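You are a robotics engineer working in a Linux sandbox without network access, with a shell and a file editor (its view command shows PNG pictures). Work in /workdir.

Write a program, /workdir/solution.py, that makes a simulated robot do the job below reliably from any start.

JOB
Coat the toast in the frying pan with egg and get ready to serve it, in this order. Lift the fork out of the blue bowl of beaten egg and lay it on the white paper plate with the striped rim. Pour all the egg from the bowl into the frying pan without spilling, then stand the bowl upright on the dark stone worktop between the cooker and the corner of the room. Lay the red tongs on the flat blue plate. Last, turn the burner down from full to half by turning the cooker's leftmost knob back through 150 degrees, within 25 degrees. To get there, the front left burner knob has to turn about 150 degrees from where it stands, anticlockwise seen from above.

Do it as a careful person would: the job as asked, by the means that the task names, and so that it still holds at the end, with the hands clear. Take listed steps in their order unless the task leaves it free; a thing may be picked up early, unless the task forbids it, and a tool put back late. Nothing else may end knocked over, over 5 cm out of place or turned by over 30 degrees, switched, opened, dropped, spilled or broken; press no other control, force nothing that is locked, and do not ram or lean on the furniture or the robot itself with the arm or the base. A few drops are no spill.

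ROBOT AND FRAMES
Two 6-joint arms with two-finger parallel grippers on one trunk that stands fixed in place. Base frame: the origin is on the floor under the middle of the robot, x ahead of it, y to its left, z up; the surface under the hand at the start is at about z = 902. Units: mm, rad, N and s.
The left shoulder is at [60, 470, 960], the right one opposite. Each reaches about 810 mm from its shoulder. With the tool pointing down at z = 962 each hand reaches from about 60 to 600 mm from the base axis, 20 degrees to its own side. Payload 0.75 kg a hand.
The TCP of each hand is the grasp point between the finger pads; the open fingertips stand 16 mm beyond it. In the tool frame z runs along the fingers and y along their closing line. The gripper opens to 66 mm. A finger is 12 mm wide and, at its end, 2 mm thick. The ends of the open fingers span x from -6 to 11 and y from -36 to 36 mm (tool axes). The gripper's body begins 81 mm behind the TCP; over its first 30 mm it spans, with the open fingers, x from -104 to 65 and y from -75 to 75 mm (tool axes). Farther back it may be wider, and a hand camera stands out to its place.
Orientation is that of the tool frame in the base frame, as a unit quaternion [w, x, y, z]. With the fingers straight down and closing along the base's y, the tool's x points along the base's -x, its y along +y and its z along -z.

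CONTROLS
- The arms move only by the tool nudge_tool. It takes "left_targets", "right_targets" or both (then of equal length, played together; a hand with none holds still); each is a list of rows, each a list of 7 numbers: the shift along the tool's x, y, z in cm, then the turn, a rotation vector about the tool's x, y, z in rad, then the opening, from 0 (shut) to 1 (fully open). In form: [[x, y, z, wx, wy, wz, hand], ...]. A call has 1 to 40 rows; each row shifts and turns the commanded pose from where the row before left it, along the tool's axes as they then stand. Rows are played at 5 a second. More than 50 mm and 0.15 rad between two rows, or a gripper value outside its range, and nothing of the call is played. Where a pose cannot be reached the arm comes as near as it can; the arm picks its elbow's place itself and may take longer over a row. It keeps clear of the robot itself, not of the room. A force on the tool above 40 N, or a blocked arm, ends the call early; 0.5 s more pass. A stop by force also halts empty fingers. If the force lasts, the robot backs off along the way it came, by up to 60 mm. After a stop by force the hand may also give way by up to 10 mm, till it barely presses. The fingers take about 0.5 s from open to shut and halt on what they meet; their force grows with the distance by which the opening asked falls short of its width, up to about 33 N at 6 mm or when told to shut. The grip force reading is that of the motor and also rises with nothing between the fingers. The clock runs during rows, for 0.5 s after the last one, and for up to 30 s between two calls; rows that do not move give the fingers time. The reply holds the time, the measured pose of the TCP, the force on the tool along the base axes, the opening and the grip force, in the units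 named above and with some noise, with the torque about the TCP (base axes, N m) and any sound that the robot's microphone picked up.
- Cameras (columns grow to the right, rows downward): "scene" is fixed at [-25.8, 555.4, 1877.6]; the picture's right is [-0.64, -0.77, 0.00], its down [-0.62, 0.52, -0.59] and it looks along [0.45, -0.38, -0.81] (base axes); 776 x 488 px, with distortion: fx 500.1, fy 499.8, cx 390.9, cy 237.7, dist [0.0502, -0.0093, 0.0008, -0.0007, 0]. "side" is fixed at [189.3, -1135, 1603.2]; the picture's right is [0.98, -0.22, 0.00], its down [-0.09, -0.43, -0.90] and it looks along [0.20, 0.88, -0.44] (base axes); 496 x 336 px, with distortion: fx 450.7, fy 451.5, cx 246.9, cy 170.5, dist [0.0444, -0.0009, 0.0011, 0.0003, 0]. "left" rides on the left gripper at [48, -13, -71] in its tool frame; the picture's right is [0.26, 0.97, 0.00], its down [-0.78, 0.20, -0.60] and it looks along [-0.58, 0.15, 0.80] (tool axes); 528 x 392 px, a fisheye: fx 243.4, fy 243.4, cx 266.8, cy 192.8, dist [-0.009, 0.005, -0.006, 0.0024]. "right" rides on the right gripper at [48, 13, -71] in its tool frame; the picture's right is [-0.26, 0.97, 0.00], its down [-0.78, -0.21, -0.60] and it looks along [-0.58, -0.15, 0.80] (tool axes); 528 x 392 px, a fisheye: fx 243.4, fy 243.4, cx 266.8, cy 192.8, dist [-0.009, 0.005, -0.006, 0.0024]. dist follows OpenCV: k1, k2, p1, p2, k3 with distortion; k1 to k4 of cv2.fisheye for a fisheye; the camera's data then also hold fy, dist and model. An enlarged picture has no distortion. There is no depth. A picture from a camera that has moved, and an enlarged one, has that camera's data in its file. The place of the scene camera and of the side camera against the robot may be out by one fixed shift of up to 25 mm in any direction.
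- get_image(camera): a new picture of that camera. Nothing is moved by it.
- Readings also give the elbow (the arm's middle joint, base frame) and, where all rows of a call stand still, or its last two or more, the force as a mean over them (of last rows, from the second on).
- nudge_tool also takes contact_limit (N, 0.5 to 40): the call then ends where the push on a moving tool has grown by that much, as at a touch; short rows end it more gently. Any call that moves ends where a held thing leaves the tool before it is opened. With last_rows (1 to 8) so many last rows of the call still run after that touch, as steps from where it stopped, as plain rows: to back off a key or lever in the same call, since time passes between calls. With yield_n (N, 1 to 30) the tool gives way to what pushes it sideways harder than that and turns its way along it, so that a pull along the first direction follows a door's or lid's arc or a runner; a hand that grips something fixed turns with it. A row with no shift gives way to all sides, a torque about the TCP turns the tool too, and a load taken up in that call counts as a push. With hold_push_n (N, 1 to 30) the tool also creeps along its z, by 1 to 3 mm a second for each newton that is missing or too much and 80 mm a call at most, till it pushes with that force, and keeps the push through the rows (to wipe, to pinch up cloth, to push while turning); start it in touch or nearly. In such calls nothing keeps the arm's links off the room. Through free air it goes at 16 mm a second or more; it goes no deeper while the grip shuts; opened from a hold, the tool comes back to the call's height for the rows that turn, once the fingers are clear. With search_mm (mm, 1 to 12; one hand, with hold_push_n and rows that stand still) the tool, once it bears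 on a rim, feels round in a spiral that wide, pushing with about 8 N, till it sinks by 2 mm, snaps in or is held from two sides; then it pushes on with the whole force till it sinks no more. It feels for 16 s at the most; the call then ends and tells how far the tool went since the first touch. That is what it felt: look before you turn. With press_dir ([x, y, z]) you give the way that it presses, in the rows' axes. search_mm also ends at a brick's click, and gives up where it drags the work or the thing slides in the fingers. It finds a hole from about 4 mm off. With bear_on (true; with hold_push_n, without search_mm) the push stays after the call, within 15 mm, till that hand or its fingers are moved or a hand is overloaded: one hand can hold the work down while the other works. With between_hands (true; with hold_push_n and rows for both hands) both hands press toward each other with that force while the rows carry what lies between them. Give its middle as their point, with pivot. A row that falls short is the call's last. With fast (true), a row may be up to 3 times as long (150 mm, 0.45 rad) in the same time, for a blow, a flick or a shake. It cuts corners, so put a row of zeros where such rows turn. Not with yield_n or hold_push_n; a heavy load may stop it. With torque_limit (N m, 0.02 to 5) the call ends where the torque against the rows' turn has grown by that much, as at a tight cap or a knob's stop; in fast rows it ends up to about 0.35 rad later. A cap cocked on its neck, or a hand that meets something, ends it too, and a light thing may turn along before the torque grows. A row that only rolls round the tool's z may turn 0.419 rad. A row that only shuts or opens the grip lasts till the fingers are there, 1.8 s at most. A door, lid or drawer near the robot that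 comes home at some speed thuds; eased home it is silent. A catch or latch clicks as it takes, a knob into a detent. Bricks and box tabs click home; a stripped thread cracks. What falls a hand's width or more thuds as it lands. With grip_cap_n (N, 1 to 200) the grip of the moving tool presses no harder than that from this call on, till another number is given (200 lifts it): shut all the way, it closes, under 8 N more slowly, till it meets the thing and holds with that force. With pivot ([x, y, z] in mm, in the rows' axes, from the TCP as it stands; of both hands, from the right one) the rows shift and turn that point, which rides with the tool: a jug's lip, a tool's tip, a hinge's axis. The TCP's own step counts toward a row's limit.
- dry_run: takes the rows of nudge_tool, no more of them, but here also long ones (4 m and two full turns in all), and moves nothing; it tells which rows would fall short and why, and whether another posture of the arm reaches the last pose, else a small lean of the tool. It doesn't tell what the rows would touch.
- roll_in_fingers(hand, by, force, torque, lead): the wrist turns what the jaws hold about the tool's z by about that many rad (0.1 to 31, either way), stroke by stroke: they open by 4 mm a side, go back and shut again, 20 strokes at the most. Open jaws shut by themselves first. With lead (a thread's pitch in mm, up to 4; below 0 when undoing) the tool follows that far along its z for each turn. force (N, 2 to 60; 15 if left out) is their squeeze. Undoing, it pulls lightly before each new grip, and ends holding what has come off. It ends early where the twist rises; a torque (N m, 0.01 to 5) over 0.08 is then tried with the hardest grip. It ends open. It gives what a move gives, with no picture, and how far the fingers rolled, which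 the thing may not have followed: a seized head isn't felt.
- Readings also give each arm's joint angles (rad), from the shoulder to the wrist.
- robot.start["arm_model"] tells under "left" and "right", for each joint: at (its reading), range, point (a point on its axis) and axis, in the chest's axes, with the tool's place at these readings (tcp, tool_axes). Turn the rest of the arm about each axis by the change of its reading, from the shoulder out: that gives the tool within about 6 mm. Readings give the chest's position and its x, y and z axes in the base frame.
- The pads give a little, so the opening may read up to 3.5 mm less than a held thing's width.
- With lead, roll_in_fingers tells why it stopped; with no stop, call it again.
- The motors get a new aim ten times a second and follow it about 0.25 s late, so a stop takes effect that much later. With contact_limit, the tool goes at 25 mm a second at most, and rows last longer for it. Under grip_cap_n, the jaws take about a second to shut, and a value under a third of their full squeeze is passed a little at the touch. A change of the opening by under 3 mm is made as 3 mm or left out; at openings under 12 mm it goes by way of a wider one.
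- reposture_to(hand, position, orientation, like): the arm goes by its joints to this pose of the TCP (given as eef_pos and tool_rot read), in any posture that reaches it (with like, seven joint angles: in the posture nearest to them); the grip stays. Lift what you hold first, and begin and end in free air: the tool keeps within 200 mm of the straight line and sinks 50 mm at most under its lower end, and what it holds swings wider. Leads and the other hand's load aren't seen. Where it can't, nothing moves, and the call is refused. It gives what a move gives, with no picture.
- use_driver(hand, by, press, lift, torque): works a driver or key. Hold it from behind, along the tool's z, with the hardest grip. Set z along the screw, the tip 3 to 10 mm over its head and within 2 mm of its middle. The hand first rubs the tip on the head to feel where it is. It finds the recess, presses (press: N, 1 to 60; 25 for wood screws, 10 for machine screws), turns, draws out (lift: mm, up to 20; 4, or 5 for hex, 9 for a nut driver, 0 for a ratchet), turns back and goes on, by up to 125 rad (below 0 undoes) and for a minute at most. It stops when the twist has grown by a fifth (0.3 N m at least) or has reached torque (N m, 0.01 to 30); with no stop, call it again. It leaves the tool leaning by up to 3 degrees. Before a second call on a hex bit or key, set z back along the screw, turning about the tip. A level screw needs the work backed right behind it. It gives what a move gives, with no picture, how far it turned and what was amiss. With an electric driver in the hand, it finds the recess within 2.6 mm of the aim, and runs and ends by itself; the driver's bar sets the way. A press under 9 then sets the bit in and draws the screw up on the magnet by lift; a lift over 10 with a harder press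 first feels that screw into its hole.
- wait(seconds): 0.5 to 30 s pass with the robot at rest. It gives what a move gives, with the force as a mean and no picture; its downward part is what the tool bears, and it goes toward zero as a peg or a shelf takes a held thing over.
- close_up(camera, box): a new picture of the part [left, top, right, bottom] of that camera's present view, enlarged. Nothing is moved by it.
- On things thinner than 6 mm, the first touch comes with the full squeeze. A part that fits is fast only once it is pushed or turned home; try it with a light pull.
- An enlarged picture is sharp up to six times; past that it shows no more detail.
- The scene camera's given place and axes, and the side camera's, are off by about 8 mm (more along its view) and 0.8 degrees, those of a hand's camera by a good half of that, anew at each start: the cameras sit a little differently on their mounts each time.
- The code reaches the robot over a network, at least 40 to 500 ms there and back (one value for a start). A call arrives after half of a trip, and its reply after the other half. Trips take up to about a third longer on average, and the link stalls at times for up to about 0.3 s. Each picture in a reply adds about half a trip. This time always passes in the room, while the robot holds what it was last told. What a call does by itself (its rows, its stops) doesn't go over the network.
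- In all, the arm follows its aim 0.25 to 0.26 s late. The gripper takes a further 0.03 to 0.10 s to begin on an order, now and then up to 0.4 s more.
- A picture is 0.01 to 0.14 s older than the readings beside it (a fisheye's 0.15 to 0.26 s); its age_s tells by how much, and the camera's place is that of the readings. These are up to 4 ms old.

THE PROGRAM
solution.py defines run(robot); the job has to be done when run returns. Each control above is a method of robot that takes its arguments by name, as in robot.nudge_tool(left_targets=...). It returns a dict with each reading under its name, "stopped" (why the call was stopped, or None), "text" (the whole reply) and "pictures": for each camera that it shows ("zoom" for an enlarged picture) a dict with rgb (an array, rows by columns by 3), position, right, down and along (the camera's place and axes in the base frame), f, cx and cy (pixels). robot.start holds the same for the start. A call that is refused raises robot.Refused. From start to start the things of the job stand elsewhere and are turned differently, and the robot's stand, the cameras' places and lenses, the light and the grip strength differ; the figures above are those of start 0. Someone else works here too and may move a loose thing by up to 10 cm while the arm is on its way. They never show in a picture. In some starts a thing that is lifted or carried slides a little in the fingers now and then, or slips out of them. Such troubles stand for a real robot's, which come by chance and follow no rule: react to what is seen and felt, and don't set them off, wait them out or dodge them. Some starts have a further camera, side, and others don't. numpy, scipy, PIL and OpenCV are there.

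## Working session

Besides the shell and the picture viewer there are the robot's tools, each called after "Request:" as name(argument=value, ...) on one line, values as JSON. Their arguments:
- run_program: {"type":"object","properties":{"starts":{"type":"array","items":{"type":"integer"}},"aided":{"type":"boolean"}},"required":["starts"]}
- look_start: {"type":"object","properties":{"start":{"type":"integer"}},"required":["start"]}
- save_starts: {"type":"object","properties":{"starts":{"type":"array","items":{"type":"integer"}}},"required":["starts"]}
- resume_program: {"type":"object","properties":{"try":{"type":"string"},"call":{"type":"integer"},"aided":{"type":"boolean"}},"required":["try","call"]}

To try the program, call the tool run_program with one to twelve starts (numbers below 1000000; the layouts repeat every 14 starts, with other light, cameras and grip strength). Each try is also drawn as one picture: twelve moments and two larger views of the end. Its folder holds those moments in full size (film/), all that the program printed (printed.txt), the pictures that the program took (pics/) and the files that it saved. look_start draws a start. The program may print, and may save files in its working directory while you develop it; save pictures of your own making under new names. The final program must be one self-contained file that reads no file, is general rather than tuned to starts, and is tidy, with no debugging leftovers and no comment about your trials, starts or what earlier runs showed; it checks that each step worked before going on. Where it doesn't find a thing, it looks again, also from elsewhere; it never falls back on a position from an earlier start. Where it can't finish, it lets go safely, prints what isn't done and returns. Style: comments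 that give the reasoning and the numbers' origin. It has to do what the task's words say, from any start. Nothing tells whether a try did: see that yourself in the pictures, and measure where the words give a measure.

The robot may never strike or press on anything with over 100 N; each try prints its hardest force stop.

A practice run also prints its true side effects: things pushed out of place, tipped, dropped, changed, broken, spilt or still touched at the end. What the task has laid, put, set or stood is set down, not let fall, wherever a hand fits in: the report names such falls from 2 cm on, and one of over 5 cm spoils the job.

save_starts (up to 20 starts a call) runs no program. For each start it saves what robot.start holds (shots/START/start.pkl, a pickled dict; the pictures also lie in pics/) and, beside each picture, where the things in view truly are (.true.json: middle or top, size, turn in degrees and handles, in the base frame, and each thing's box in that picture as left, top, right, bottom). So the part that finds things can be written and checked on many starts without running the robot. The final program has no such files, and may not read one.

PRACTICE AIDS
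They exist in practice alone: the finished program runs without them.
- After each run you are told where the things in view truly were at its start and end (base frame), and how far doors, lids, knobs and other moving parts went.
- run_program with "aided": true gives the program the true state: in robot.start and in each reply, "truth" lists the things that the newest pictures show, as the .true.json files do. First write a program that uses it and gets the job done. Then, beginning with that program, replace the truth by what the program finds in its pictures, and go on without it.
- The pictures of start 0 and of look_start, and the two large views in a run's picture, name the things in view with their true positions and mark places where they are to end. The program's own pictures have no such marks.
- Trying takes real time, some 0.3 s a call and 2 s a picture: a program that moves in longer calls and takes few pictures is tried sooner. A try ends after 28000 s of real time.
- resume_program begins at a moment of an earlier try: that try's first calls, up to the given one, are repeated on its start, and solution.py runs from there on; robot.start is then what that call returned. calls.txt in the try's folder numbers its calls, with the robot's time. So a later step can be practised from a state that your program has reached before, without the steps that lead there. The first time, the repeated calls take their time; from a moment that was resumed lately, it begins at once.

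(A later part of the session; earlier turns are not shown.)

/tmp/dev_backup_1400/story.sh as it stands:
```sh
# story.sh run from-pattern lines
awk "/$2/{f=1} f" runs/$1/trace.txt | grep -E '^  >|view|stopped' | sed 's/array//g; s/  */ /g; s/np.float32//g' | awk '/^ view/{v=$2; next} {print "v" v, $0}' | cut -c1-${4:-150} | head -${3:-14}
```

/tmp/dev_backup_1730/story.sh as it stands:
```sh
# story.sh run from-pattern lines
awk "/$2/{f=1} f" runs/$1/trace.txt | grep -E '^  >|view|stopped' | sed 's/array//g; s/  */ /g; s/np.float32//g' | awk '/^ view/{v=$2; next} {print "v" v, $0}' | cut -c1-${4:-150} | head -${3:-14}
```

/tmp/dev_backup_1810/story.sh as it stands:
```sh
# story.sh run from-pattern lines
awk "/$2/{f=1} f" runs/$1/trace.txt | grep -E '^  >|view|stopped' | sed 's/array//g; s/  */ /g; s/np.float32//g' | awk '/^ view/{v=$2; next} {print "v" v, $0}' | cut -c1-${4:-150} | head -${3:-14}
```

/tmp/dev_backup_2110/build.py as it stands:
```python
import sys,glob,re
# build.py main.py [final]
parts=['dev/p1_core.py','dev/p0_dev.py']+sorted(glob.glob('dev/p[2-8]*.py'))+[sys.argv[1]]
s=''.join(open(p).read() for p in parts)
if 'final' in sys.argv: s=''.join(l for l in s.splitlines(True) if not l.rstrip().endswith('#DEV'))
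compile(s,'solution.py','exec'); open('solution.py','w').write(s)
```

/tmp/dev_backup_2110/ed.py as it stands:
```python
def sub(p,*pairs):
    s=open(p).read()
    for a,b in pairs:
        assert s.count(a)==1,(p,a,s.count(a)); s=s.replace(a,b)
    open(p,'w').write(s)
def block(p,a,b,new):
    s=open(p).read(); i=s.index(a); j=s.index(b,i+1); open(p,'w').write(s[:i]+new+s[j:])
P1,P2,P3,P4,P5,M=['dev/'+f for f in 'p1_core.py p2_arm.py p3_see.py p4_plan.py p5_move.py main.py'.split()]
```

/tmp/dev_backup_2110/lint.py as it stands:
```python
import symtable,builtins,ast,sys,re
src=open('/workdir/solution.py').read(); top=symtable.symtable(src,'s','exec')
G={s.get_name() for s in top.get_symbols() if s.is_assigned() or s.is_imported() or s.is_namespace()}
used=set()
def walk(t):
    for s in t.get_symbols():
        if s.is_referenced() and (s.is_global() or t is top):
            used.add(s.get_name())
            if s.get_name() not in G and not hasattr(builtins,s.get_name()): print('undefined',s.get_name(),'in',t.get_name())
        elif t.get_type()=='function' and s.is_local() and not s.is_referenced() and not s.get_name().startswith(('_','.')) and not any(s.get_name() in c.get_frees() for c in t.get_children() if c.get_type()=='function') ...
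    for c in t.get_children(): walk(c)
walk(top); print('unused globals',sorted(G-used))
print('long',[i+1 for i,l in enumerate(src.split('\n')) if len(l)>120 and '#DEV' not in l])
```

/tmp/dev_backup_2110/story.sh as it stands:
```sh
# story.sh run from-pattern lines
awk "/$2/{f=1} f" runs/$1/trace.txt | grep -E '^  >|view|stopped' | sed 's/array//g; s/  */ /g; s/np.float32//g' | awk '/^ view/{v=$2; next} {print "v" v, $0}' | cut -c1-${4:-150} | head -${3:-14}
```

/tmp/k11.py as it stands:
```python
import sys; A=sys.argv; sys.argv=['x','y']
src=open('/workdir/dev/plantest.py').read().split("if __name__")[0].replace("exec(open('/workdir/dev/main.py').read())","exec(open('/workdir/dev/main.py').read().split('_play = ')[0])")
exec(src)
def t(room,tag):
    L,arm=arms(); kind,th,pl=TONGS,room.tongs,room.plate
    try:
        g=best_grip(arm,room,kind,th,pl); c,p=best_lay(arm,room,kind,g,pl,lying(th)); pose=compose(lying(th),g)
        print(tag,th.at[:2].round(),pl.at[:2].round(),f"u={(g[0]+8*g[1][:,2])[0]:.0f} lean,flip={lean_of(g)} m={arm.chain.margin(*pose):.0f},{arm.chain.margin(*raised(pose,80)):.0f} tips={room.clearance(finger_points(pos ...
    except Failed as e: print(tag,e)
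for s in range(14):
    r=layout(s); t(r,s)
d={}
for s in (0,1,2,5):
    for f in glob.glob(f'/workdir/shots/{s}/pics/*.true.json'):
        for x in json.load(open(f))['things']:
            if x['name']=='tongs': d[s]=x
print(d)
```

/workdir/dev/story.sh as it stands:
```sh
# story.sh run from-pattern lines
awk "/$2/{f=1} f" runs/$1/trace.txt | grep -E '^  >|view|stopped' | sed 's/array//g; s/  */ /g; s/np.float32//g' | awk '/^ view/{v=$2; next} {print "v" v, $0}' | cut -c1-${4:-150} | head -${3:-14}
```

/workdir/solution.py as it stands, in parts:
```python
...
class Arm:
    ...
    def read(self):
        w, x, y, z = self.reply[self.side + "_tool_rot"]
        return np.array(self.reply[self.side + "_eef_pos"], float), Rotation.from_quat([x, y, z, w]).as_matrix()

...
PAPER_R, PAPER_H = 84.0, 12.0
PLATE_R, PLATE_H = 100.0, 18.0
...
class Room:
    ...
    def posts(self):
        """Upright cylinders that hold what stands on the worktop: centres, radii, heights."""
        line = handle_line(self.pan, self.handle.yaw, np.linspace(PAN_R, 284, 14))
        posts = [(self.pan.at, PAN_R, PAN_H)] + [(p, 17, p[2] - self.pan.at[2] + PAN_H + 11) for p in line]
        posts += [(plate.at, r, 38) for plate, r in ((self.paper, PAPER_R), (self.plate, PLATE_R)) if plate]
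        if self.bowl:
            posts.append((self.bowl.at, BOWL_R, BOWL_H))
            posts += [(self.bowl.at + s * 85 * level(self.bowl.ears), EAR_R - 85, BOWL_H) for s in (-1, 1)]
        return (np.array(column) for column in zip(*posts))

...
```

```bash
cd /workdir && sh dev/story.sh 032_start3 'STEP laying the tongs' 40 110; grep -E "DROP" -A14 runs/032_start3/trace.txt | grep -E "^   t=" | cut -c1-140 | head; for s in 1 8 13; do sh dev/story.sh 032_start$s 'DROP' 4 100; done
```

```text
v  > STEP laying the tongs
v11  > tongs (([ 448.3, -279.8, 931.4]), score=0.728, yaw=4.729) 
v11  > grip [ 3.3 -0. 7.3]
v12  > in place (([ 448.3, -303.8, 931.4]), score=0.748, yaw=4.712)
v13  > in place (([ 448.3, -297.8, 931.4]), score=0.638, yaw=4.712)
v13  > lay 4.754 -135.0
v13  > DROP 2 11 [ 517.7 -298.1 1009.7]
v13  > slipped [ 517.9 -298.1 931.4]
v14  > tongs None 
v15  > tongs (([ 369.9, -348.1, 931.4]), score=0.441, yaw=4.590) 
v16  > tongs (([ 337.9, -296.1, 931.4]), score=0.541, yaw=4.502) 
v17  > tongs (([ 337.9, -280.1, 931.4]), score=0.659, yaw=4.468) 
v17  > grip [ 3.3 -0. 7.3]
v18  > in place (([ 333.9, -308.1, 931.4]), score=0.829, yaw=4.485)
v19  > in place (([ 331.9, -308.1, 931.4]), score=0.575, yaw=4.485)
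v19  > TAKE FAILED
v20  > tongs (([ 337.9, -278.1, 931.4]), score=0.689, yaw=4.468) 
v20  > grip [ 3.3 -0. 7.3]
v21  > in place (([ 333.9, -306.1, 931.4]), score=0.819, yaw=4.485)
v22  > in place (([ 333.9, -306.1, 931.4]), score=0.544, yaw=4.485)
v22  > TAKE FAILED
v23  > tongs (([ 337.9, -274.1, 931.4]), score=0.703, yaw=4.485) 
v23  > grip [ 3.3 -0. 7.3]
v24  > in place (([ 335.9, -302.1, 931.4]), score=0.770, yaw=4.502)
v25  > in place (([ 333.9, -302.1, 931.4]), score=0.473, yaw=4.485)
v25  > TAKE FAILED
v26  > tongs (([ 337.9, -274.1, 931.4]), score=0.705, yaw=4.485) 
v26  > grip [ 3.3 -0. 7.3]
v27  > in place (([ 335.9, -302.1, 931.4]), score=0.786, yaw=4.502)
v28  > in place (([ 333.9, -302.1, 931.4]), score=0.492, yaw=4.502)
v28  > TAKE FAILED
v29  > tongs (([ 337.9, -274.1, 931.4]), score=0.704, yaw=4.485) 
v29  > grip [ 3.3 -0. 7.3]
v30  > in place (([ 333.9, -302.1, 931.4]), score=0.764, yaw=4.485)
v31  > in place (([ 333.9, -302.1, 931.4]), score=0.503, yaw=4.485)
v31  > TAKE FAILED
v32  > tongs (([ 337.9, -274.1, 931.4]), score=0.702, yaw=4.485) 
v32  > grip [ 3.3 -0. 7.3]
v33  > in place (([ 333.9, -302.1, 931.4]), score=0.798, yaw=4.485)
v34  > in place (([ 333.9, -302.1, 931.4]), score=0.453, yaw=4.502)
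   t=54.2 wall=158 r n=11  p=[ 517. -301. 1017.] off=[-87.3  28.9  14.3] rot=[ 0.   0.4 26.5] m=83 F=[-10.  -2.  -0.] w=0.0 g=25.8 
   t=55.3 wall=159 r n=2  p=[ 517. -301. 1017.] off=[-87.1  28.9  14.3] rot=[ 0.   0.4 26.5] m=83 F=[-11.  -2.  -2.] w=0.0 g=25.5 
   t=56.5 wall=163 r n=3  p=[ 517. -300. 1055.] off=[ 0.2  0.9 -1.9] rot=[0.2 0.1 0. ] m=64 F=[-20.  -4.  -9.] w=0.0 g=25.5 
   t=59.9 wall=167 r n=12  p=[ 475. -330. 1114.] off=[ 0.6 -1.5  1.2] rot=[ 0.1 -0.2 -0.6] m=39 F=[-21.  -8. -13.] w=66.0 g=0.0 
   t=64.1 wall=181 r n=10  p=[ 472. -399. 1148.] off=[-3.7  1.3  4.3] rot=[ 0.3 -0.5 -0.1] m=47 F=[ 2.  1. -6.] w=66.0 g=0.1 
   t=68.2 wall=191 r n=10  p=[ 341. -373. 1116.] off=[-0.3 -0.  -1.3] rot=[-0.   0.2  0.3] m=76 F=[14.  4.  7.] w=66.0 g=0.1 
   t=71.4 wall=199 r n=5  p=[ 313. -327. 1117.] off=[-1.2 -1.  -0.4] rot=[-0.3  0.1 -0. ] m=75 F=[14.  6.  8.] w=66.0 g=0.1 
v  > DROP 1 12 [ 423.6 -283.5 1020.4]
v  > slipped [ 423.9 -283.4 929.8]
v14  > tongs (([ 401.9, -285.4, 929.8]), score=0.731, yaw=4.747) 
v14  > grip [ 1.7 -0. 7.8]
v  > DROP 7 12 [ 619.8 -219.7 1015.9]
v  > slipped [ 619.9 -219.6 927.4]
v14  > tongs (([ 557.9, -221.6, 941.4]), score=0.876, yaw=4.118) 
v15  > tongs (([ 553.9, -225.6, 941.4]), score=0.838, yaw=4.118) 
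v  > DROP 8 13 [ 639. -340.8 1012. ]
v  > slipped [ 639.2 -340.9 930.2]
v14  > tongs (([ 591.2, -324.9, 944.2]), score=0.750, yaw=3.944) 
v15  > tongs (([ 591.2, -322.9, 944.2]), score=0.836, yaw=3.944) 
```

```bash
cd /workdir && python3 - <<'E'
exec(open('dev/ed.py').read())
sub(P4,('''        posts += [(plate.at, r, 38) for plate, r in ((self.paper, PAPER_R), (self.plate, PLATE_R)) if plate]
''','''        plates = (self.paper, PAPER_R, 38), (self.plate, PLATE_R, PLATE_H)  # the fork on its plate reaches up to 38
        posts += [(plate.at, radius, height) for plate, radius, height in plates if plate]
'''))
E
python3 /tmp/k11.py | head -14 | cut -c1-130; python3 dev/build.py dev/main.py final && python3 dev/lint.py | tail -3; grep -n "DEV\|SAY\|TRACE\|NOTES\|debug\|DRY\|DROP\|truth" solution.py; awk 'length>120' solution.py; wc -l solution.py; python3 -c "import ast;ast.parse(open('solution.py').read())"; cp solution.py /tmp/final_033.py
```

```text
0 [ 450. -235.] [ 622. -250.] u=0 lean,flip=(-36.0, 0) m=177,145 tips=35 lay c=3 yaw=-120 roll=0 m=54
1 [ 400. -285.] [ 570. -270.] u=0 lean,flip=(-12.0, 1) m=188,159 tips=32 lay c=5 yaw=-135 roll=0 m=45
2 [ 400. -285.] [ 581. -330.] u=0 lean,flip=(-12.0, 1) m=188,159 tips=48 lay c=3 yaw=-120 roll=0 m=44
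3 [ 450. -285.] [ 608. -330.] u=0 lean,flip=(-24.0, 1) m=173,138 tips=26 lay c=3 yaw=-120 roll=0 m=49
4 [ 450. -285.] [ 618. -324.] u=0 lean,flip=(-24.0, 1) m=173,138 tips=34 lay c=4 yaw=-120 roll=0 m=39
5 [ 450. -285.] [ 620. -270.] u=0 lean,flip=(-24.0, 1) m=173,138 tips=32 lay c=5 yaw=-135 roll=0 m=41
6 [ 400. -285.] [ 570. -270.] u=0 lean,flip=(-12.0, 1) m=188,159 tips=32 lay c=5 yaw=-135 roll=0 m=45
7 [ 450. -285.] [ 629. -314.] u=0 lean,flip=(-24.0, 1) m=173,138 tips=43 lay c=5 yaw=-135 roll=0 m=42
8 [ 450. -235.] [ 620. -220.] u=0 lean,flip=(-36.0, 0) m=177,145 tips=32 lay c=5 yaw=-135 roll=0 m=66
9 [ 450. -285.] [ 620. -326.] u=0 lean,flip=(-24.0, 1) m=173,138 tips=37 lay c=5 yaw=-135 roll=0 m=52
10 [ 400. -285.] [ 554. -302.] u=0 lean,flip=(-12.0, 1) m=188,159 tips=16 lay c=3 yaw=-120 roll=0 m=62
11 [ 400. -235.] [ 583. -255.] u=0 lean,flip=(-24.0, 1) m=169,164 tips=46 lay c=2 yaw=-105 roll=0 m=41
12 [ 450. -235.] [ 614. -281.] u=0 lean,flip=(-24.0, 1) m=159,124 tips=32 lay c=5 yaw=-135 roll=0 m=49
13 [ 450. -285.] [ 642. -341.] u=0 lean,flip=(-36.0, 0) m=188,155 tips=64 lay c=3 yaw=-120 roll=0 m=47
unused local short in turn_knob
unused globals ['run', 'ys', 'z']
long []
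1783 solution.py
```

Request:
run_program(starts=[62,63,64,65,66,67,68,69,71,126])

```text
start 62: the program ran to its end; ended at 290 s after 153 calls; force stops 0; side effects: none; picture: runs/033_start62/film.png
truly, at the start (base frame, mm): salad fork middle [514.0, 267.0, 930.0], turned -6.0 degrees; paper plate middle [549.0, 593.0, 923.0], turned 30.0 degrees; plastic bowl middle [515.0, 266.0, 943.0], turned -16.0 degrees; frying pan middle [466.0, 25.0, 955.0], turned 155.0 degrees; corner worktop top [650.0, 410.0, 914.0], turned -90.0 degrees; tongs middle [415.0, -285.0, 929.0], turned -90.0 degrees; side plate middle [570.0, -270.0, 924.0], turned -90.0 degrees; front left burner knob middle [300.0, 52.0, 901.0], turned to 300.0 degrees (shut 0.0, open 300.0); rear right burner knob middle [300.0, -443.0, 901.0], turned to 0.0 degrees (shut 0.0, open 300.0); front right burner knob middle [300.0, -532.0, 901.0], turned to 0.0 degrees (shut 0.0, open 300.0); oven dial middle [289.0, -335.0, 899.0], turned to 0.0 degrees (shut 0.0, open 280.0); rear left burner knob middle [300.0, -37.0, 901.0], turned to 0.0 degrees (shut 0.0, open 300.0); buttered toast middle [539.0, -8.0, 926.0]
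truly, at the end (base frame, mm): salad fork middle [530.0, 595.0, 936.0], turned -1.0 degrees; paper plate middle [549.0, 593.0, 923.0], turned 30.0 degrees; plastic bowl middle [523.0, 279.0, 943.0], turned -1.0 degrees; frying pan middle [466.0, 25.0, 955.0], turned 155.0 degrees; corner worktop top [650.0, 410.0, 914.0], turned -90.0 degrees; tongs middle [581.0, -283.0, 946.0], turned -137.0 degrees; side plate middle [571.0, -270.0, 924.0], turned -90.0 degrees; front left burner knob middle [300.0, 52.0, 901.0], turned to 151.8 degrees (shut 0.0, open 300.0); oven dial middle [289.0, -335.0, 899.0], turned to 0.0 degrees (shut 0.0, open 280.0); rear right burner knob middle [300.0, -443.0, 901.0], turned to 0.0 degrees (shut 0.0, open 300.0); front right burner knob middle [300.0, -532.0, 901.0], turned to 0.0 degrees (shut 0.0, open 300.0); coffee maker lid middle [314.0, 744.0, 1143.0], turned to -0.0 degrees (shut 0.0, open 95.0); butter pat middle [535.0, 563.0, 921.0]; steel carafe middle [326.0, 734.0, 980.0], turned -32.0 degrees; rear left burner knob middle [300.0, -37.0, 901.0], turned to 0.0 degrees (shut 0.0, open 300.0); coffee maker middle [306.0, 785.0, 1026.0], turned 10.0 degrees
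truly, parts that move: front left burner knob turns from 0 (shut) to 300 (open) degrees: 300 at the start, 151.8 to 300 on the way, 151.8 at the end; rear right burner knob turns from 0 (shut) to 300 (open) degrees: 0 at the start, 0 to 0 on the way, 0 at the end; front right burner knob turns from 0 (shut) to 300 (open) degrees: 0 at the start, 0 to 0 on the way, 0 at the end; oven dial turns from 0 (shut) to 280 (open) degrees: 0 at the start, 0 to 0 on the way, 0 at the end; rear left burner knob turns from 0 (shut) to 300 (open) degrees: 0 at the start, 0 to 0 on the way, 0 at the end; coffee maker switch slides from 0 (shut) to 16 (open) mm: 0 at the start, 0 to 0 on the way, 0 at the end; coffee maker lid turns from 0 (shut) to 95 (open) degrees: -0 at the start, -0 to -0 on the way, -0 at the end; right browning dial turns from 0 (shut) to 250 (open) degrees: 100 at the start, 100 to 100 on the way, 100 at the end

start 63: the program ran to its end; ended at 307 s after 149 calls; force stops 0; side effects: none; picture: runs/033_start63/film.png
truly, at the start (base frame, mm): salad fork middle [564.0, 267.0, 930.0], turned -6.0 degrees; paper plate middle [525.0, 502.0, 923.0], turned -70.0 degrees; plastic bowl middle [565.0, 266.0, 943.0], turned -16.0 degrees; frying pan middle [516.0, 25.0, 955.0], turned 155.0 degrees; corner worktop top [700.0, 410.0, 914.0], turned -90.0 degrees; tongs middle [465.0, -285.0, 929.0], turned -90.0 degrees; side plate middle [629.0, -314.0, 924.0], turned -103.0 degrees; front left burner knob middle [350.0, 52.0, 901.0], turned to 300.0 degrees (shut 0.0, open 300.0); rear right burner knob middle [350.0, -443.0, 901.0], turned to 0.0 degrees (shut 0.0, open 300.0); front right burner knob middle [350.0, -532.0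, 901.0], turned to 0.0 degrees (shut 0.0, open 300.0); oven dial middle [339.0, -335.0, 899.0], turned to 0.0 degrees (shut 0.0, open 280.0); rear left burner knob middle [350.0, -37.0, 901.0], turned to 0.0 degrees (shut 0.0, open 300.0)
truly, at the end (base frame, mm): salad fork middle [513.0, 492.0, 936.0], turned 29.0 degrees; paper plate middle [526.0, 502.0, 923.0], turned -70.0 degrees; plastic bowl middle [575.0, 280.0, 943.0], turned -2.0 degrees; frying pan middle [516.0, 25.0, 955.0], turned 155.0 degrees; corner worktop top [700.0, 410.0, 914.0], turned -90.0 degrees; tongs middle [642.0, -322.0, 946.0], turned -121.0 degrees; side plate middle [629.0, -314.0, 924.0], turned -103.0 degrees; front left burner knob middle [350.0, 52.0, 901.0], turned to 149.6 degrees (shut 0.0, open 300.0); oven dial middle [339.0, -335.0, 899.0], turned to 0.0 degrees (shut 0.0, open 280.0); rear right burner knob middle [350.0, -443.0, 901.0], turned to 0.0 degrees (shut 0.0, open 300.0); front right burner knob middle [350.0, -532.0, 901.0], turned to 0.0 degrees (shut 0.0, open 300.0); butter pat middle [499.0, 521.0, 921.0]; coffee maker lid middle [364.0, 744.0, 1143.0], turned to -0.0 degrees (shut 0.0, open 95.0); steel carafe middle [376.0, 734.0, 980.0], turned -32.0 degrees; rear left burner knob middle [350.0, -37.0, 901.0], turned to 0.0 degrees (shut 0.0, open 300.0); coffee maker middle [356.0, 785.0, 1026.0], turned 10.0 degrees
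truly, parts that move: front left burner knob turns from 0 (shut) to 300 (open) degrees: 300 at the start, 149.6 to 300 on the way, 149.6 at the end; rear right burner knob turns from 0 (shut) to 300 (open) degrees: 0 at the start, 0 to 0 on the way, 0 at the end; front right burner knob turns from 0 (shut) to 300 (open) degrees: 0 at the start, 0 to 0 on the way, 0 at the end; oven dial turns from 0 (shut) to 280 (open) degrees: 0 at the start, 0 to 0 on the way, 0 at the end; rear left burner knob turns from 0 (shut) to 300 (open) degrees: 0 at the start, 0 to 0 on the way, 0 at the end; coffee maker lid turns from 0 (shut) to 95 (open) degrees: -0 at the start, -0 to -0 on the way, -0 at the end; right browning dial turns from 0 (shut) to 250 (open) degrees: 100 at the start, 100 to 100 on the way, 100 at the end; coffee maker switch slides from 0 (shut) to 16 (open) mm: 0 at the start, 0 to 0 on the way, 0 at the end

start 64: the program ran to its end; ended at 283 s after 145 calls; force stops 0; side effects: none; picture: runs/033_start64/film.png
truly, at the start (base frame, mm): salad fork middle [564.0, 317.0, 930.0], turned -6.0 degrees; paper plate middle [612.0, 586.0, 923.0], turned -14.0 degrees; plastic bowl middle [565.0, 316.0, 943.0], turned -16.0 degrees; frying pan middle [516.0, 75.0, 955.0], turned 155.0 degrees; corner worktop top [700.0, 460.0, 914.0], turned -90.0 degrees; tongs middle [465.0, -235.0, 929.0], turned -90.0 degrees; side plate middle [620.0, -220.0, 924.0], turned -90.0 degrees; front left burner knob middle [350.0, 102.0, 901.0], turned to 300.0 degrees (shut 0.0, open 300.0); front right burner knob middle [350.0, -482.0, 901.0], turned to 0.0 degrees (shut 0.0, open 300.0); rear right burner knob middle [350.0, -393.0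, 901.0], turned to 0.0 degrees (shut 0.0, open 300.0); oven dial middle [339.0, -285.0, 899.0], turned to 0.0 degrees (shut 0.0, open 280.0); rear left burner knob middle [350.0, 13.0, 901.0], turned to 0.0 degrees (shut 0.0, open 300.0)
truly, at the end (base frame, mm): salad fork middle [598.0, 591.0, 936.0], turned -16.0 degrees; paper plate middle [612.0, 586.0, 923.0], turned -14.0 degrees; plastic bowl middle [571.0, 333.0, 943.0], turned -32.0 degrees; frying pan middle [516.0, 75.0, 955.0], turned 155.0 degrees; corner worktop top [700.0, 460.0, 914.0], turned -90.0 degrees; tongs middle [627.0, -231.0, 946.0], turned -149.0 degrees; side plate middle [621.0, -220.0, 924.0], turned -90.0 degrees; front left burner knob middle [350.0, 102.0, 901.0], turned to 149.4 degrees (shut 0.0, open 300.0); rear right burner knob middle [350.0, -393.0, 901.0], turned to 0.0 degrees (shut 0.0, open 300.0); oven dial middle [339.0, -285.0, 899.0], turned to 0.0 degrees (shut 0.0, open 280.0); front right burner knob middle [350.0, -482.0, 901.0], turned to 0.0 degrees (shut 0.0, open 300.0); coffee maker switch middle [366.0, 738.0, 1126.0], slid to 0.0 (shut 0.0, open 16.0); butter pat middle [582.0, 574.0, 921.0]; coffee maker lid middle [364.0, 794.0, 1143.0], turned to -0.0 degrees (shut 0.0, open 95.0); rear left burner knob middle [350.0, 13.0, 901.0], turned to 0.0 degrees (shut 0.0, open 300.0)
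truly, parts that move: front left burner knob turns from 0 (shut) to 300 (open) degrees: 300 at the start, 149.4 to 300 on the way, 149.4 at the end; front right burner knob turns from 0 (shut) to 300 (open) degrees: 0 at the start, 0 to 0 on the way, 0 at the end; rear right burner knob turns from 0 (shut) to 300 (open) degrees: 0 at the start, 0 to 0 on the way, 0 at the end; oven dial turns from 0 (shut) to 280 (open) degrees: 0 at the start, 0 to 0 on the way, 0 at the end; rear left burner knob turns from 0 (shut) to 300 (open) degrees: 0 at the start, 0 to 0 on the way, 0 at the end; pan cabinet drawer slides from 0 (shut) to 392 (open) mm: 0 at the start, 0 to 0 on the way, 0 at the end; coffee maker switch slides from 0 (shut) to 16 (open) mm: 0 at the start, 0 to 0 on the way, 0 at the end; coffee maker lid turns from 0 (shut) to 95 (open) degrees: -0 at the start, -0 to -0 on the way, -0 at the end

start 65: the program ran to its end; ended at 297 s after 157 calls; force stops 0; side effects: none; picture: runs/033_start65/film.png
truly, at the start (base frame, mm): salad fork middle [564.0, 267.0, 930.0], turned -6.0 degrees; paper plate middle [603.0, 486.0, 923.0], turned -175.0 degrees; plastic bowl middle [565.0, 266.0, 943.0], turned -16.0 degrees; frying pan middle [516.0, 25.0, 955.0], turned 155.0 degrees; corner worktop top [700.0, 410.0, 914.0], turned -90.0 degrees; tongs middle [465.0, -285.0, 929.0], turned -90.0 degrees; side plate middle [620.0, -326.0, 924.0], turned -104.0 degrees; front left burner knob middle [350.0, 52.0, 901.0], turned to 300.0 degrees (shut 0.0, open 300.0); coffee maker switch middle [366.0, 688.0, 1126.0], slid to 0.0 (shut 0.0, open 16.0); rear right burner knob middle [350.0, -443.0, 901.0], turned to 0.0 degrees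 (shut 0.0, open 300.0); front right burner knob middle [350.0, -532.0, 901.0], turned to 0.0 degrees (shut 0.0, open 300.0); coffee maker lid middle [364.0, 744.0, 1143.0], turned to -0.0 degrees (shut 0.0, open 95.0); oven dial middle [339.0, -335.0, 899.0], turned to 0.0 degrees (shut 0.0, open 280.0); steel carafe middle [376.0, 734.0, 980.0], turned -32.0 degrees; coffee maker middle [356.0, 785.0, 1026.0], turned 10.0 degrees; pink cloth middle [369.0, 774.0, 915.0], its own corners [[262.0, 859.0, 916.0], [283.0, 676.0, 915.0], [463.0, 694.0, 917.0], [443.0, 877.0, 916.0]], 100% lying open
truly, at the end (base frame, mm): salad fork middle [592.0, 498.0, 936.0], turned -45.0 degrees; paper plate middle [603.0, 486.0, 923.0], turned -175.0 degrees; plastic bowl middle [545.0, 279.0, 943.0], turned -4.0 degrees; frying pan middle [516.0, 25.0, 955.0], turned 155.0 degrees; corner worktop top [700.0, 410.0, 914.0], turned -90.0 degrees; tongs middle [630.0, -336.0, 946.0], turned -136.0 degrees; side plate middle [621.0, -326.0, 924.0], turned -104.0 degrees; front left burner knob middle [350.0, 52.0, 901.0], turned to 148.0 degrees (shut 0.0, open 300.0); oven dial middle [339.0, -335.0, 899.0], turned to 0.0 degrees (shut 0.0, open 280.0); rear right burner knob middle [350.0, -443.0, 901.0], turned to 0.0 degrees (shut 0.0, open 300.0); front right burner knob middle [350.0, -532.0, 901.0], turned to 0.0 degrees (shut 0.0, open 300.0); coffee maker switch middle [366.0, 688.0, 1126.0], slid to 0.0 (shut 0.0, open 16.0); coffee maker lid middle [364.0, 744.0, 1143.0], turned to -0.0 degrees (shut 0.0, open 95.0); steel carafe middle [376.0, 734.0, 980.0], turned -32.0 degrees; rear left burner knob middle [350.0, -37.0, 901.0], turned to 0.0 degrees (shut 0.0,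 open 300.0); butter pat middle [628.0, 507.0, 921.0]
truly, parts that move: front left burner knob turns from 0 (shut) to 300 (open) degrees: 300 at the start, 148 to 300 on the way, 148 at the end; coffee maker switch slides from 0 (shut) to 16 (open) mm: 0 at the start, 0 to 0 on the way, 0 at the end; rear right burner knob turns from 0 (shut) to 300 (open) degrees: 0 at the start, 0 to 0 on the way, 0 at the end; front right burner knob turns from 0 (shut) to 300 (open) degrees: 0 at the start, 0 to 0 on the way, 0 at the end; coffee maker lid turns from 0 (shut) to 95 (open) degrees: -0 at the start, -0 to -0 on the way, -0 at the end; oven dial turns from 0 (shut) to 280 (open) degrees: 0 at the start, 0 to 0 on the way, 0 at the end; rear left burner knob turns from 0 (shut) to 300 (open) degrees: 0 at the start, 0 to 0 on the way, 0 at the end; pan cabinet drawer slides from 0 (shut) to 392 (open) mm: 0 at the start, 0 to 0 on the way, 0 at the end
The load has slipped out of the left hand at 151 s.

start 66: the program ran to its end; ended at 330 s after 146 calls; force stops 0; side effects: none; picture: runs/033_start66/film.png
truly, at the start (base frame, mm): salad fork middle [514.0, 267.0, 930.0], turned -6.0 degrees; paper plate middle [480.0, 516.0, 923.0], turned 158.0 degrees; plastic bowl middle [515.0, 266.0, 943.0], turned -16.0 degrees; frying pan middle [466.0, 25.0, 955.0], turned 155.0 degrees; corner worktop top [650.0, 410.0, 914.0], turned -90.0 degrees; tongs middle [415.0, -285.0, 929.0], turned -90.0 degrees; side plate middle [554.0, -302.0, 924.0], turned 93.0 degrees; front left burner knob middle [300.0, 52.0, 901.0], turned to 300.0 degrees (shut 0.0, open 300.0); rear right burner knob middle [300.0, -443.0, 901.0], turned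 to 0.0 degrees (shut 0.0, open 300.0); front right burner knob middle [300.0, -532.0, 901.0], turned to 0.0 degrees (shut 0.0, open 300.0); oven dial middle [289.0, -335.0, 899.0], turned to 0.0 degrees (shut 0.0, open 280.0); rear left burner knob middle [300.0, -37.0, 901.0], turned to 0.0 degrees (shut 0.0, open 300.0); buttered toast middle [539.0, -8.0, 926.0]
truly, at the end (base frame, mm): salad fork middle [483.0, 534.0, 936.0], turned -88.0 degrees; paper plate middle [480.0, 516.0, 923.0], turned 158.0 degrees; plastic bowl middle [524.0, 284.0, 943.0], turned 2.0 degrees; frying pan middle [466.0, 25.0, 955.0], turned 156.0 degrees; corner worktop top [650.0, 410.0, 914.0], turned -90.0 degrees; tongs middle [567.0, -311.0, 946.0], turned -120.0 degrees; side plate middle [554.0, -302.0, 924.0], turned 94.0 degrees; front left burner knob middle [300.0, 52.0, 901.0], turned to 152.1 degrees (shut 0.0, open 300.0); oven dial middle [289.0, -335.0, 899.0], turned to 0.0 degrees (shut 0.0, open 280.0); rear right burner knob middle [300.0, -443.0, 901.0], turned to 0.0 degrees (shut 0.0, open 300.0); front right burner knob middle [300.0, -532.0, 901.0], turned to 0.0 degrees (shut 0.0, open 300.0); butter pat middle [512.0, 523.0, 921.0]; coffee maker lid middle [314.0, 744.0, 1143.0], turned to -0.0 degrees (shut 0.0, open 95.0); steel carafe middle [326.0, 734.0, 980.0], turned -32.0 degrees; rear left burner knob middle [300.0, -37.0, 901.0], turned to 0.0 degrees (shut 0.0, open 300.0); coffee maker middle [306.0, 785.0, 1026.0], turned 10.0 degrees
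truly, parts that move: front left burner knob turns from 0 (shut) to 300 (open) degrees: 300 at the start, 152.1 to 300 on the way, 152.1 at the end; rear right burner knob turns from 0 (shut) to 300 (open) degrees: 0 at the start, 0 to 0 on the way, 0 at the end; front right burner knob turns from 0 (shut) to 300 (open) degrees: 0 at the start, 0 to 0 on the way, 0 at the end; oven dial turns from 0 (shut) to 280 (open) degrees: 0 at the start, 0 to 0 on the way, 0 at the end; rear left burner knob turns from 0 (shut) to 300 (open) degrees: 0 at the start, 0 to 0 on the way, 0 at the end; coffee maker lid turns from 0 (shut) to 95 (open) degrees: -0 at the start, -0 to -0 on the way, -0 at the end; right browning dial turns from 0 (shut) to 250 (open) degrees: 100 at the start, 100 to 100 on the way, 100 at the end; coffee maker switch slides from 0 (shut) to 16 (open) mm: 0 at the start, 0 to 0 on the way, 0 at the end

start 67: the program ran to its end; ended at 318 s after 142 calls; force stops 0; side effects: none; picture: runs/033_start67/film.png
truly, at the start (base frame, mm): salad fork middle [514.0, 317.0, 930.0], turned -6.0 degrees; paper plate middle [586.0, 622.0, 923.0], turned 5.0 degrees; plastic bowl middle [515.0, 316.0, 943.0], turned -16.0 degrees; frying pan middle [466.0, 75.0, 955.0], turned 155.0 degrees; corner worktop top [650.0, 460.0, 914.0], turned -90.0 degrees; tongs middle [415.0, -235.0, 929.0], turned -90.0 degrees; side plate middle [583.0, -255.0, 924.0], turned 176.0 degrees; front left burner knob middle [300.0, 102.0, 901.0], turned to 300.0 degrees (shut 0.0, open 300.0); front right burner knob middle [300.0, -482.0, 901.0], turned to 0.0 degrees (shut 0.0, open 300.0); rear right burner knob middle [300.0, -393.0,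 901.0], turned to 0.0 degrees (shut 0.0, open 300.0); oven dial middle [289.0, -285.0, 899.0], turned to 0.0 degrees (shut 0.0, open 280.0); rear left burner knob middle [300.0, 13.0, 901.0], turned to 0.0 degrees (shut 0.0, open 300.0); dinner plate middle [565.0, -720.0, 926.0], turned -90.0 degrees
truly, at the end (base frame, mm): salad fork middle [571.0, 627.0, 936.0], turned -14.0 degrees; paper plate middle [586.0, 622.0, 923.0], turned 5.0 degrees; plastic bowl middle [520.0, 338.0, 943.0], turned -12.0 degrees; frying pan middle [466.0, 75.0, 955.0], turned 155.0 degrees; corner worktop top [650.0, 460.0, 914.0], turned -90.0 degrees; tongs middle [597.0, -261.0, 946.0], turned -107.0 degrees; side plate middle [583.0, -255.0, 924.0], turned 175.0 degrees; front left burner knob middle [300.0, 102.0, 901.0], turned to 151.4 degrees (shut 0.0, open 300.0); rear right burner knob middle [300.0, -393.0, 901.0], turned to 0.0 degrees (shut 0.0, open 300.0); oven dial middle [289.0, -285.0, 899.0], turned to 0.0 degrees (shut 0.0, open 280.0); front right burner knob middle [300.0, -482.0, 901.0], turned to 0.0 degrees (shut 0.0, open 300.0); butter pat middle [561.0, 601.0, 921.0]; coffee maker lid middle [314.0, 794.0, 1143.0], turned to -0.0 degrees (shut 0.0, open 95.0); rear left burner knob middle [300.0, 13.0, 901.0], turned to 0.0 degrees (shut 0.0, open 300.0)
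truly, parts that move: front left burner knob turns from 0 (shut) to 300 (open) degrees: 300 at the start, 151.4 to 300 on the way, 151.4 at the end; front right burner knob turns from 0 (shut) to 300 (open) degrees: 0 at the start, 0 to 0 on the way, 0 at the end; rear right burner knob turns from 0 (shut) to 300 (open) degrees: 0 at the start, 0 to 0 on the way, 0 at the end; oven dial turns from 0 (shut) to 280 (open) degrees: 0 at the start, 0 to 0 on the way, 0 at the end; rear left burner knob turns from 0 (shut) to 300 (open) degrees: 0 at the start, 0 to 0 on the way, 0 at the end; coffee maker lid turns from 0 (shut) to 95 (open) degrees: -0 at the start, -0 to -0 on the way, -0 at the end; coffee maker switch slides from 0 (shut) to 16 (open) mm: 0 at the start, 0 to 0 on the way, 0 at the end; right browning dial turns from 0 (shut) to 250 (open) degrees: 100 at the start, 100 to 100 on the way, 100 at the end

start 68: the program ran to its end; ended at 324 s after 147 calls; force stops 0; side effects: none; picture: runs/033_start68/film.png
truly, at the start (base frame, mm): salad fork middle [564.0, 317.0, 930.0], turned -6.0 degrees; paper plate middle [625.0, 598.0, 923.0], turned 61.0 degrees; plastic bowl middle [565.0, 316.0, 943.0], turned -16.0 degrees; frying pan middle [516.0, 75.0, 955.0], turned 155.0 degrees; corner worktop top [700.0, 460.0, 914.0], turned -90.0 degrees; tongs middle [465.0, -235.0, 929.0], turned -90.0 degrees; side plate middle [614.0, -281.0, 924.0], turned -179.0 degrees; front left burner knob middle [350.0, 102.0, 901.0], turned to 300.0 degrees (shut 0.0, open 300.0); front right burner knob middle [350.0, -482.0, 901.0], turned to 0.0 degrees (shut 0.0, open 300.0); rear right burner knob middle [350.0, -393.0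, 901.0], turned to 0.0 degrees (shut 0.0, open 300.0); oven dial middle [339.0, -285.0, 899.0], turned to 0.0 degrees (shut 0.0, open 280.0); rear left burner knob middle [350.0, 13.0, 901.0], turned to 0.0 degrees (shut 0.0, open 300.0); buttered toast middle [589.0, 42.0, 926.0]
truly, at the end (base frame, mm): salad fork middle [613.0, 588.0, 936.0], turned 30.0 degrees; paper plate middle [625.0, 598.0, 923.0], turned 61.0 degrees; plastic bowl middle [570.0, 329.0, 943.0], turned -34.0 degrees; frying pan middle [516.0, 75.0, 955.0], turned 155.0 degrees; corner worktop top [700.0, 460.0, 914.0], turned -90.0 degrees; tongs middle [625.0, -292.0, 946.0], turned -119.0 degrees; side plate middle [614.0, -281.0, 924.0], turned -179.0 degrees; front left burner knob middle [350.0, 102.0, 901.0], turned to 152.0 degrees (shut 0.0, open 300.0); rear right burner knob middle [350.0, -393.0, 901.0], turned to 0.0 degrees (shut 0.0, open 300.0); oven dial middle [339.0, -285.0, 899.0], turned to 0.0 degrees (shut 0.0, open 280.0); front right burner knob middle [350.0, -482.0, 901.0], turned to 0.0 degrees (shut 0.0, open 300.0); coffee maker switch middle [366.0, 738.0, 1126.0], slid to 0.0 (shut 0.0, open 16.0); coffee maker lid middle [364.0, 794.0, 1143.0], turned to -0.0 degrees (shut 0.0, open 95.0); rear left burner knob middle [350.0, 13.0, 901.0], turned to 0.0 degrees (shut 0.0, open 300.0); butter pat middle [629.0, 566.0, 921.0]
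truly, parts that move: front left burner knob turns from 0 (shut) to 300 (open) degrees: 300 at the start, 152 to 300 on the way, 152 at the end; front right burner knob turns from 0 (shut) to 300 (open) degrees: 0 at the start, 0 to 0 on the way, 0 at the end; rear right burner knob turns from 0 (shut) to 300 (open) degrees: 0 at the start, 0 to 0 on the way, 0 at the end; oven dial turns from 0 (shut) to 280 (open) degrees: 0 at the start, 0 to 0 on the way, 0 at the end; rear left burner knob turns from 0 (shut) to 300 (open) degrees: 0 at the start, 0 to 0 on the way, 0 at the end; pan cabinet drawer slides from 0 (shut) to 392 (open) mm: 0 at the start, 0 to 0 on the way, 0 at the end; coffee maker switch slides from 0 (shut) to 16 (open) mm: 0 at the start, 0 to 0 on the way, 0 at the end; coffee maker lid turns from 0 (shut) to 95 (open) degrees: -0 at the start, -0 to -0 on the way, -0 at the end

start 69: the program ran to its end; ended at 310 s after 150 calls; force stops 0; side effects: none; picture: runs/033_start69/film.png
truly, at the start (base frame, mm): salad fork middle [564.0, 267.0, 930.0], turned -6.0 degrees; paper plate middle [614.0, 600.0, 923.0], turned -176.0 degrees; plastic bowl middle [565.0, 266.0, 943.0], turned -16.0 degrees; frying pan middle [516.0, 25.0, 955.0], turned 155.0 degrees; corner worktop top [700.0, 410.0, 914.0], turned -90.0 degrees; tongs middle [465.0, -285.0, 929.0], turned -90.0 degrees; side plate middle [642.0, -341.0, 924.0], turned 88.0 degrees; front left burner knob middle [350.0, 52.0, 901.0], turned to 300.0 degrees (shut 0.0, open 300.0); rear right burner knob middle [350.0, -443.0, 901.0], turned to 0.0 degrees (shut 0.0, open 300.0); front right burner knob middle [350.0, -532.0, 901.0], turned to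 0.0 degrees (shut 0.0, open 300.0); coffee maker lid middle [364.0, 744.0, 1143.0], turned to -0.0 degrees (shut 0.0, open 95.0); oven dial middle [339.0, -335.0, 899.0], turned to 0.0 degrees (shut 0.0, open 280.0); steel carafe middle [376.0, 734.0, 980.0], turned -32.0 degrees; coffee maker middle [356.0, 785.0, 1026.0], turned 10.0 degrees; pink cloth middle [369.0, 774.0, 915.0], its own corners [[262.0, 859.0, 916.0], [283.0, 676.0, 915.0], [463.0, 694.0, 917.0], [443.0, 877.0, 916.0]], 100% lying open; water tank middle [346.0, 843.0, 1011.0], turned -90.0 degrees
truly, at the end (base frame, mm): salad fork middle [604.0, 589.0, 936.0], turned 44.0 degrees; paper plate middle [614.0, 600.0, 923.0], turned -176.0 degrees; plastic bowl middle [570.0, 278.0, 943.0], turned -36.0 degrees; frying pan middle [516.0, 25.0, 955.0], turned 155.0 degrees; corner worktop top [700.0, 410.0, 914.0], turned -90.0 degrees; tongs middle [654.0, -353.0, 946.0], turned -121.0 degrees; side plate middle [642.0, -341.0, 924.0], turned 88.0 degrees; front left burner knob middle [350.0, 52.0, 901.0], turned to 149.7 degrees (shut 0.0, open 300.0); oven dial middle [339.0, -335.0, 899.0], turned to 0.0 degrees (shut 0.0, open 280.0); rear right burner knob middle [350.0, -443.0, 901.0], turned to 0.0 degrees (shut 0.0, open 300.0); front right burner knob middle [350.0, -532.0, 901.0], turned to 0.0 degrees (shut 0.0, open 300.0); coffee maker lid middle [364.0, 744.0, 1143.0], turned to -0.0 degrees (shut 0.0, open 95.0); steel carafe middle [376.0, 734.0, 980.0], turned -32.0 degrees; rear left burner knob middle [350.0, -37.0, 901.0], turned to 0.0 degrees (shut 0.0, open 300.0); coffee maker middle [356.0, 785.0, 1026.0], turned 10.0 degrees
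truly, parts that move: front left burner knob turns from 0 (shut) to 300 (open) degrees: 300 at the start, 149.7 to 300 on the way, 149.7 at the end; rear right burner knob turns from 0 (shut) to 300 (open) degrees: 0 at the start, 0 to 0 on the way, 0 at the end; front right burner knob turns from 0 (shut) to 300 (open) degrees: 0 at the start, 0 to 0 on the way, 0 at the end; coffee maker lid turns from 0 (shut) to 95 (open) degrees: -0 at the start, -0 to -0 on the way, -0 at the end; oven dial turns from 0 (shut) to 280 (open) degrees: 0 at the start, 0 to 0 on the way, 0 at the end; rear left burner knob turns from 0 (shut) to 300 (open) degrees: 0 at the start, 0 to 0 on the way, 0 at the end; pan cabinet drawer slides from 0 (shut) to 392 (open) mm: 0 at the start, 0 to 0 on the way, 0 at the end; coffee maker switch slides from 0 (shut) to 16 (open) mm: 0 at the start, 0 to 0 on the way, 0 at the end

start 71: the program ran to its end; ended at 270 s after 147 calls; force stops 0; side effects: none; picture: runs/033_start71/film.png
truly, at the start (base frame, mm): salad fork middle [514.0, 267.0, 930.0], turned -6.0 degrees; paper plate middle [555.0, 573.0, 923.0], turned 144.0 degrees; plastic bowl middle [515.0, 266.0, 943.0], turned -16.0 degrees; frying pan middle [466.0, 25.0, 955.0], turned 155.0 degrees; corner worktop top [650.0, 410.0, 914.0], turned -90.0 degrees; tongs middle [415.0, -285.0, 929.0], turned -90.0 degrees; side plate middle [570.0, -270.0, 924.0], turned -90.0 degrees; front left burner knob middle [300.0, 52.0, 901.0], turned to 300.0 degrees (shut 0.0, open 300.0); rear right burner knob middle [300.0, -443.0, 901.0], turned to 0.0 degrees (shut 0.0, open 300.0); front right burner knob middle [300.0, -532.0, 901.0], turned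 to 0.0 degrees (shut 0.0, open 300.0); oven dial middle [289.0, -335.0, 899.0], turned to 0.0 degrees (shut 0.0, open 280.0); rear left burner knob middle [300.0, -37.0, 901.0], turned to 0.0 degrees (shut 0.0, open 300.0); buttered toast middle [539.0, -8.0, 926.0]
truly, at the end (base frame, mm): salad fork middle [543.0, 579.0, 936.0], turned -16.0 degrees; paper plate middle [555.0, 573.0, 923.0], turned 144.0 degrees; plastic bowl middle [529.0, 269.0, 943.0], turned -4.0 degrees; frying pan middle [466.0, 25.0, 955.0], turned 156.0 degrees; corner worktop top [650.0, 410.0, 914.0], turned -90.0 degrees; tongs middle [582.0, -280.0, 946.0], turned -136.0 degrees; side plate middle [570.0, -270.0, 924.0], turned -90.0 degrees; front left burner knob middle [300.0, 52.0, 901.0], turned to 152.7 degrees (shut 0.0, open 300.0); oven dial middle [289.0, -335.0, 899.0], turned to 0.0 degrees (shut 0.0, open 280.0); rear right burner knob middle [300.0, -443.0, 901.0], turned to 0.0 degrees (shut 0.0, open 300.0); front right burner knob middle [300.0, -532.0, 901.0], turned to 0.0 degrees (shut 0.0, open 300.0); steel carafe middle [326.0, 734.0, 980.0], turned -32.0 degrees; butter pat middle [586.0, 573.0, 921.0]; rear left burner knob middle [300.0, -37.0, 901.0], turned to 0.0 degrees (shut 0.0, open 300.0); coffee maker middle [306.0, 785.0, 1026.0], turned 10.0 degrees
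truly, parts that move: front left burner knob turns from 0 (shut) to 300 (open) degrees: 300 at the start, 152.7 to 300 on the way, 152.7 at the end; rear right burner knob turns from 0 (shut) to 300 (open) degrees: 0 at the start, 0 to 0 on the way, 0 at the end; front right burner knob turns from 0 (shut) to 300 (open) degrees: 0 at the start, 0 to 0 on the way, 0 at the end; oven dial turns from 0 (shut) to 280 (open) degrees: 0 at the start, 0 to 0 on the way, 0 at the end; rear left burner knob turns from 0 (shut) to 300 (open) degrees: 0 at the start, 0 to 0 on the way, 0 at the end; right browning dial turns from 0 (shut) to 250 (open) degrees: 100 at the start, 100 to 100 on the way, 100 at the end; coffee maker switch slides from 0 (shut) to 16 (open) mm: 0 at the start, 0 to 0 on the way, 0 at the end; coffee maker lid turns from 0 (shut) to 95 (open) degrees: -0 at the start, -0 to -0 on the way, -0 at the end

start 126: the program ran to its end; ended at 274 s after 143 calls; force stops 0; side effects: none; picture: runs/033_start126/film.png
truly, at the start (base frame, mm): salad fork middle [514.0, 307.0, 930.0], turned -175.0 degrees; paper plate middle [516.0, 536.0, 923.0], turned -8.0 degrees; plastic bowl middle [513.0, 308.0, 943.0], turned 175.0 degrees; frying pan middle [525.0, 45.0, 955.0], turned -179.0 degrees; corner worktop top [700.0, 460.0, 914.0], turned -90.0 degrees; tongs middle [465.0, -235.0, 929.0], turned -90.0 degrees; side plate middle [622.0, -250.0, 924.0], turned 94.0 degrees; front left burner knob middle [350.0, 102.0, 901.0], turned to 300.0 degrees (shut 0.0, open 300.0); front right burner knob middle [350.0, -482.0, 901.0], turned to 0.0 degrees (shut 0.0, open 300.0); rear right burner knob middle [350.0, -393.0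, 901.0], turned to 0.0 degrees (shut 0.0, open 300.0); oven dial middle [339.0, -285.0, 899.0], turned to 0.0 degrees (shut 0.0, open 280.0); rear left burner knob middle [350.0, 13.0, 901.0], turned to 0.0 degrees (shut 0.0, open 300.0)
truly, at the end (base frame, mm): salad fork middle [530.0, 524.0, 935.0], turned 134.0 degrees; paper plate middle [516.0, 536.0, 923.0], turned -8.0 degrees; plastic bowl middle [572.0, 329.0, 943.0], turned 178.0 degrees; frying pan middle [525.0, 45.0, 955.0], turned -178.0 degrees; corner worktop top [700.0, 460.0, 914.0], turned -90.0 degrees; tongs middle [633.0, -259.0, 946.0], turned -136.0 degrees; side plate middle [622.0, -250.0, 924.0], turned 94.0 degrees; front left burner knob middle [350.0, 102.0, 901.0], turned to 152.2 degrees (shut 0.0, open 300.0); rear right burner knob middle [350.0, -393.0, 901.0], turned to 0.0 degrees (shut 0.0, open 300.0); oven dial middle [339.0, -285.0, 899.0], turned to 0.0 degrees (shut 0.0, open 280.0); front right burner knob middle [350.0, -482.0, 901.0], turned to 0.0 degrees (shut 0.0, open 300.0); butter pat middle [487.0, 521.0, 921.0]; coffee maker lid middle [364.0, 794.0, 1143.0], turned to -0.0 degrees (shut 0.0, open 95.0); rear left burner knob middle [350.0, 13.0, 901.0], turned to 0.0 degrees (shut 0.0, open 300.0)
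truly, parts that move: front left burner knob turns from 0 (shut) to 300 (open) degrees: 300 at the start, 152.2 to 300 on the way, 152.2 at the end; front right burner knob turns from 0 (shut) to 300 (open) degrees: 0 at the start, 0 to 0 on the way, 0 at the end; rear right burner knob turns from 0 (shut) to 300 (open) degrees: 0 at the start, 0 to 0 on the way, 0 at the end; oven dial turns from 0 (shut) to 280 (open) degrees: 0 at the start, 0 to 0 on the way, 0 at the end; rear left burner knob turns from 0 (shut) to 300 (open) degrees: 0 at the start, 0 to 0 on the way, 0 at the end; coffee maker lid turns from 0 (shut) to 95 (open) degrees: -0 at the start, -0 to -0 on the way, -0 at the end; coffee maker switch slides from 0 (shut) to 16 (open) mm: 0 at the start, 0 to 0 on the way, 0 at the end; right browning dial turns from 0 (shut) to 250 (open) degrees: 100 at the start, 100 to 100 on the way, 100 at the end
```

```bash
cd /workdir && ls runs/033_start62 runs/033_start62/film | tr '\n' ' '; cat > /tmp/ends.py <<'E'
import cv2,glob,sys,numpy as np
ims=[]
for d in sorted(glob.glob(f'runs/{sys.argv[1]}_*')):
    f=sorted(glob.glob(d+'/film/*.png')+glob.glob(d+'/film/*.jpg'))
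    f=[x for x in f if 'end' not in x] or f
    im=cv2.imread(f[-1])[70:390,130:560].copy(); cv2.putText(im,d[-8:],(3,14),0,0.5,(0,255,255),1); ims.append(im)
ims+=[ims[0]*0]*(-len(ims)%4)
cv2.imwrite('/tmp/m.png',np.vstack([np.hstack(ims[k:k+4]) for k in range(0,len(ims),4)]))
E
python3 /tmp/ends.py 033; grep -n "slipped" -r runs/033_*/printed.txt; awk '$0 ~ /14[5-9]\.|15[0-9]\./' runs/033_start65/calls.txt | cut -c1-140 | head
```

```text
runs/033_start62: calls.txt film film.png pics printed.txt solution.py  runs/033_start62/film: 00_0s.png 01_15s.png 02_41s.png 03_52s.png 04_95s.png 05_113s.png 06_136s.png 07_160s.png 08_188s.png 09_212s.png 10_248s.png 11_290s.png runs/033_start65/printed.txt:1:The load has slipped out of the left hand at 151 s.
78 146.0 s nudge_tool
79 147.4 s nudge_tool
80 147.6 s get_image
81 149.7 s nudge_tool
82 150.8 s nudge_tool
83 152.2 s nudge_tool
84 158.7 s nudge_tool
85 158.8 s get_image
```

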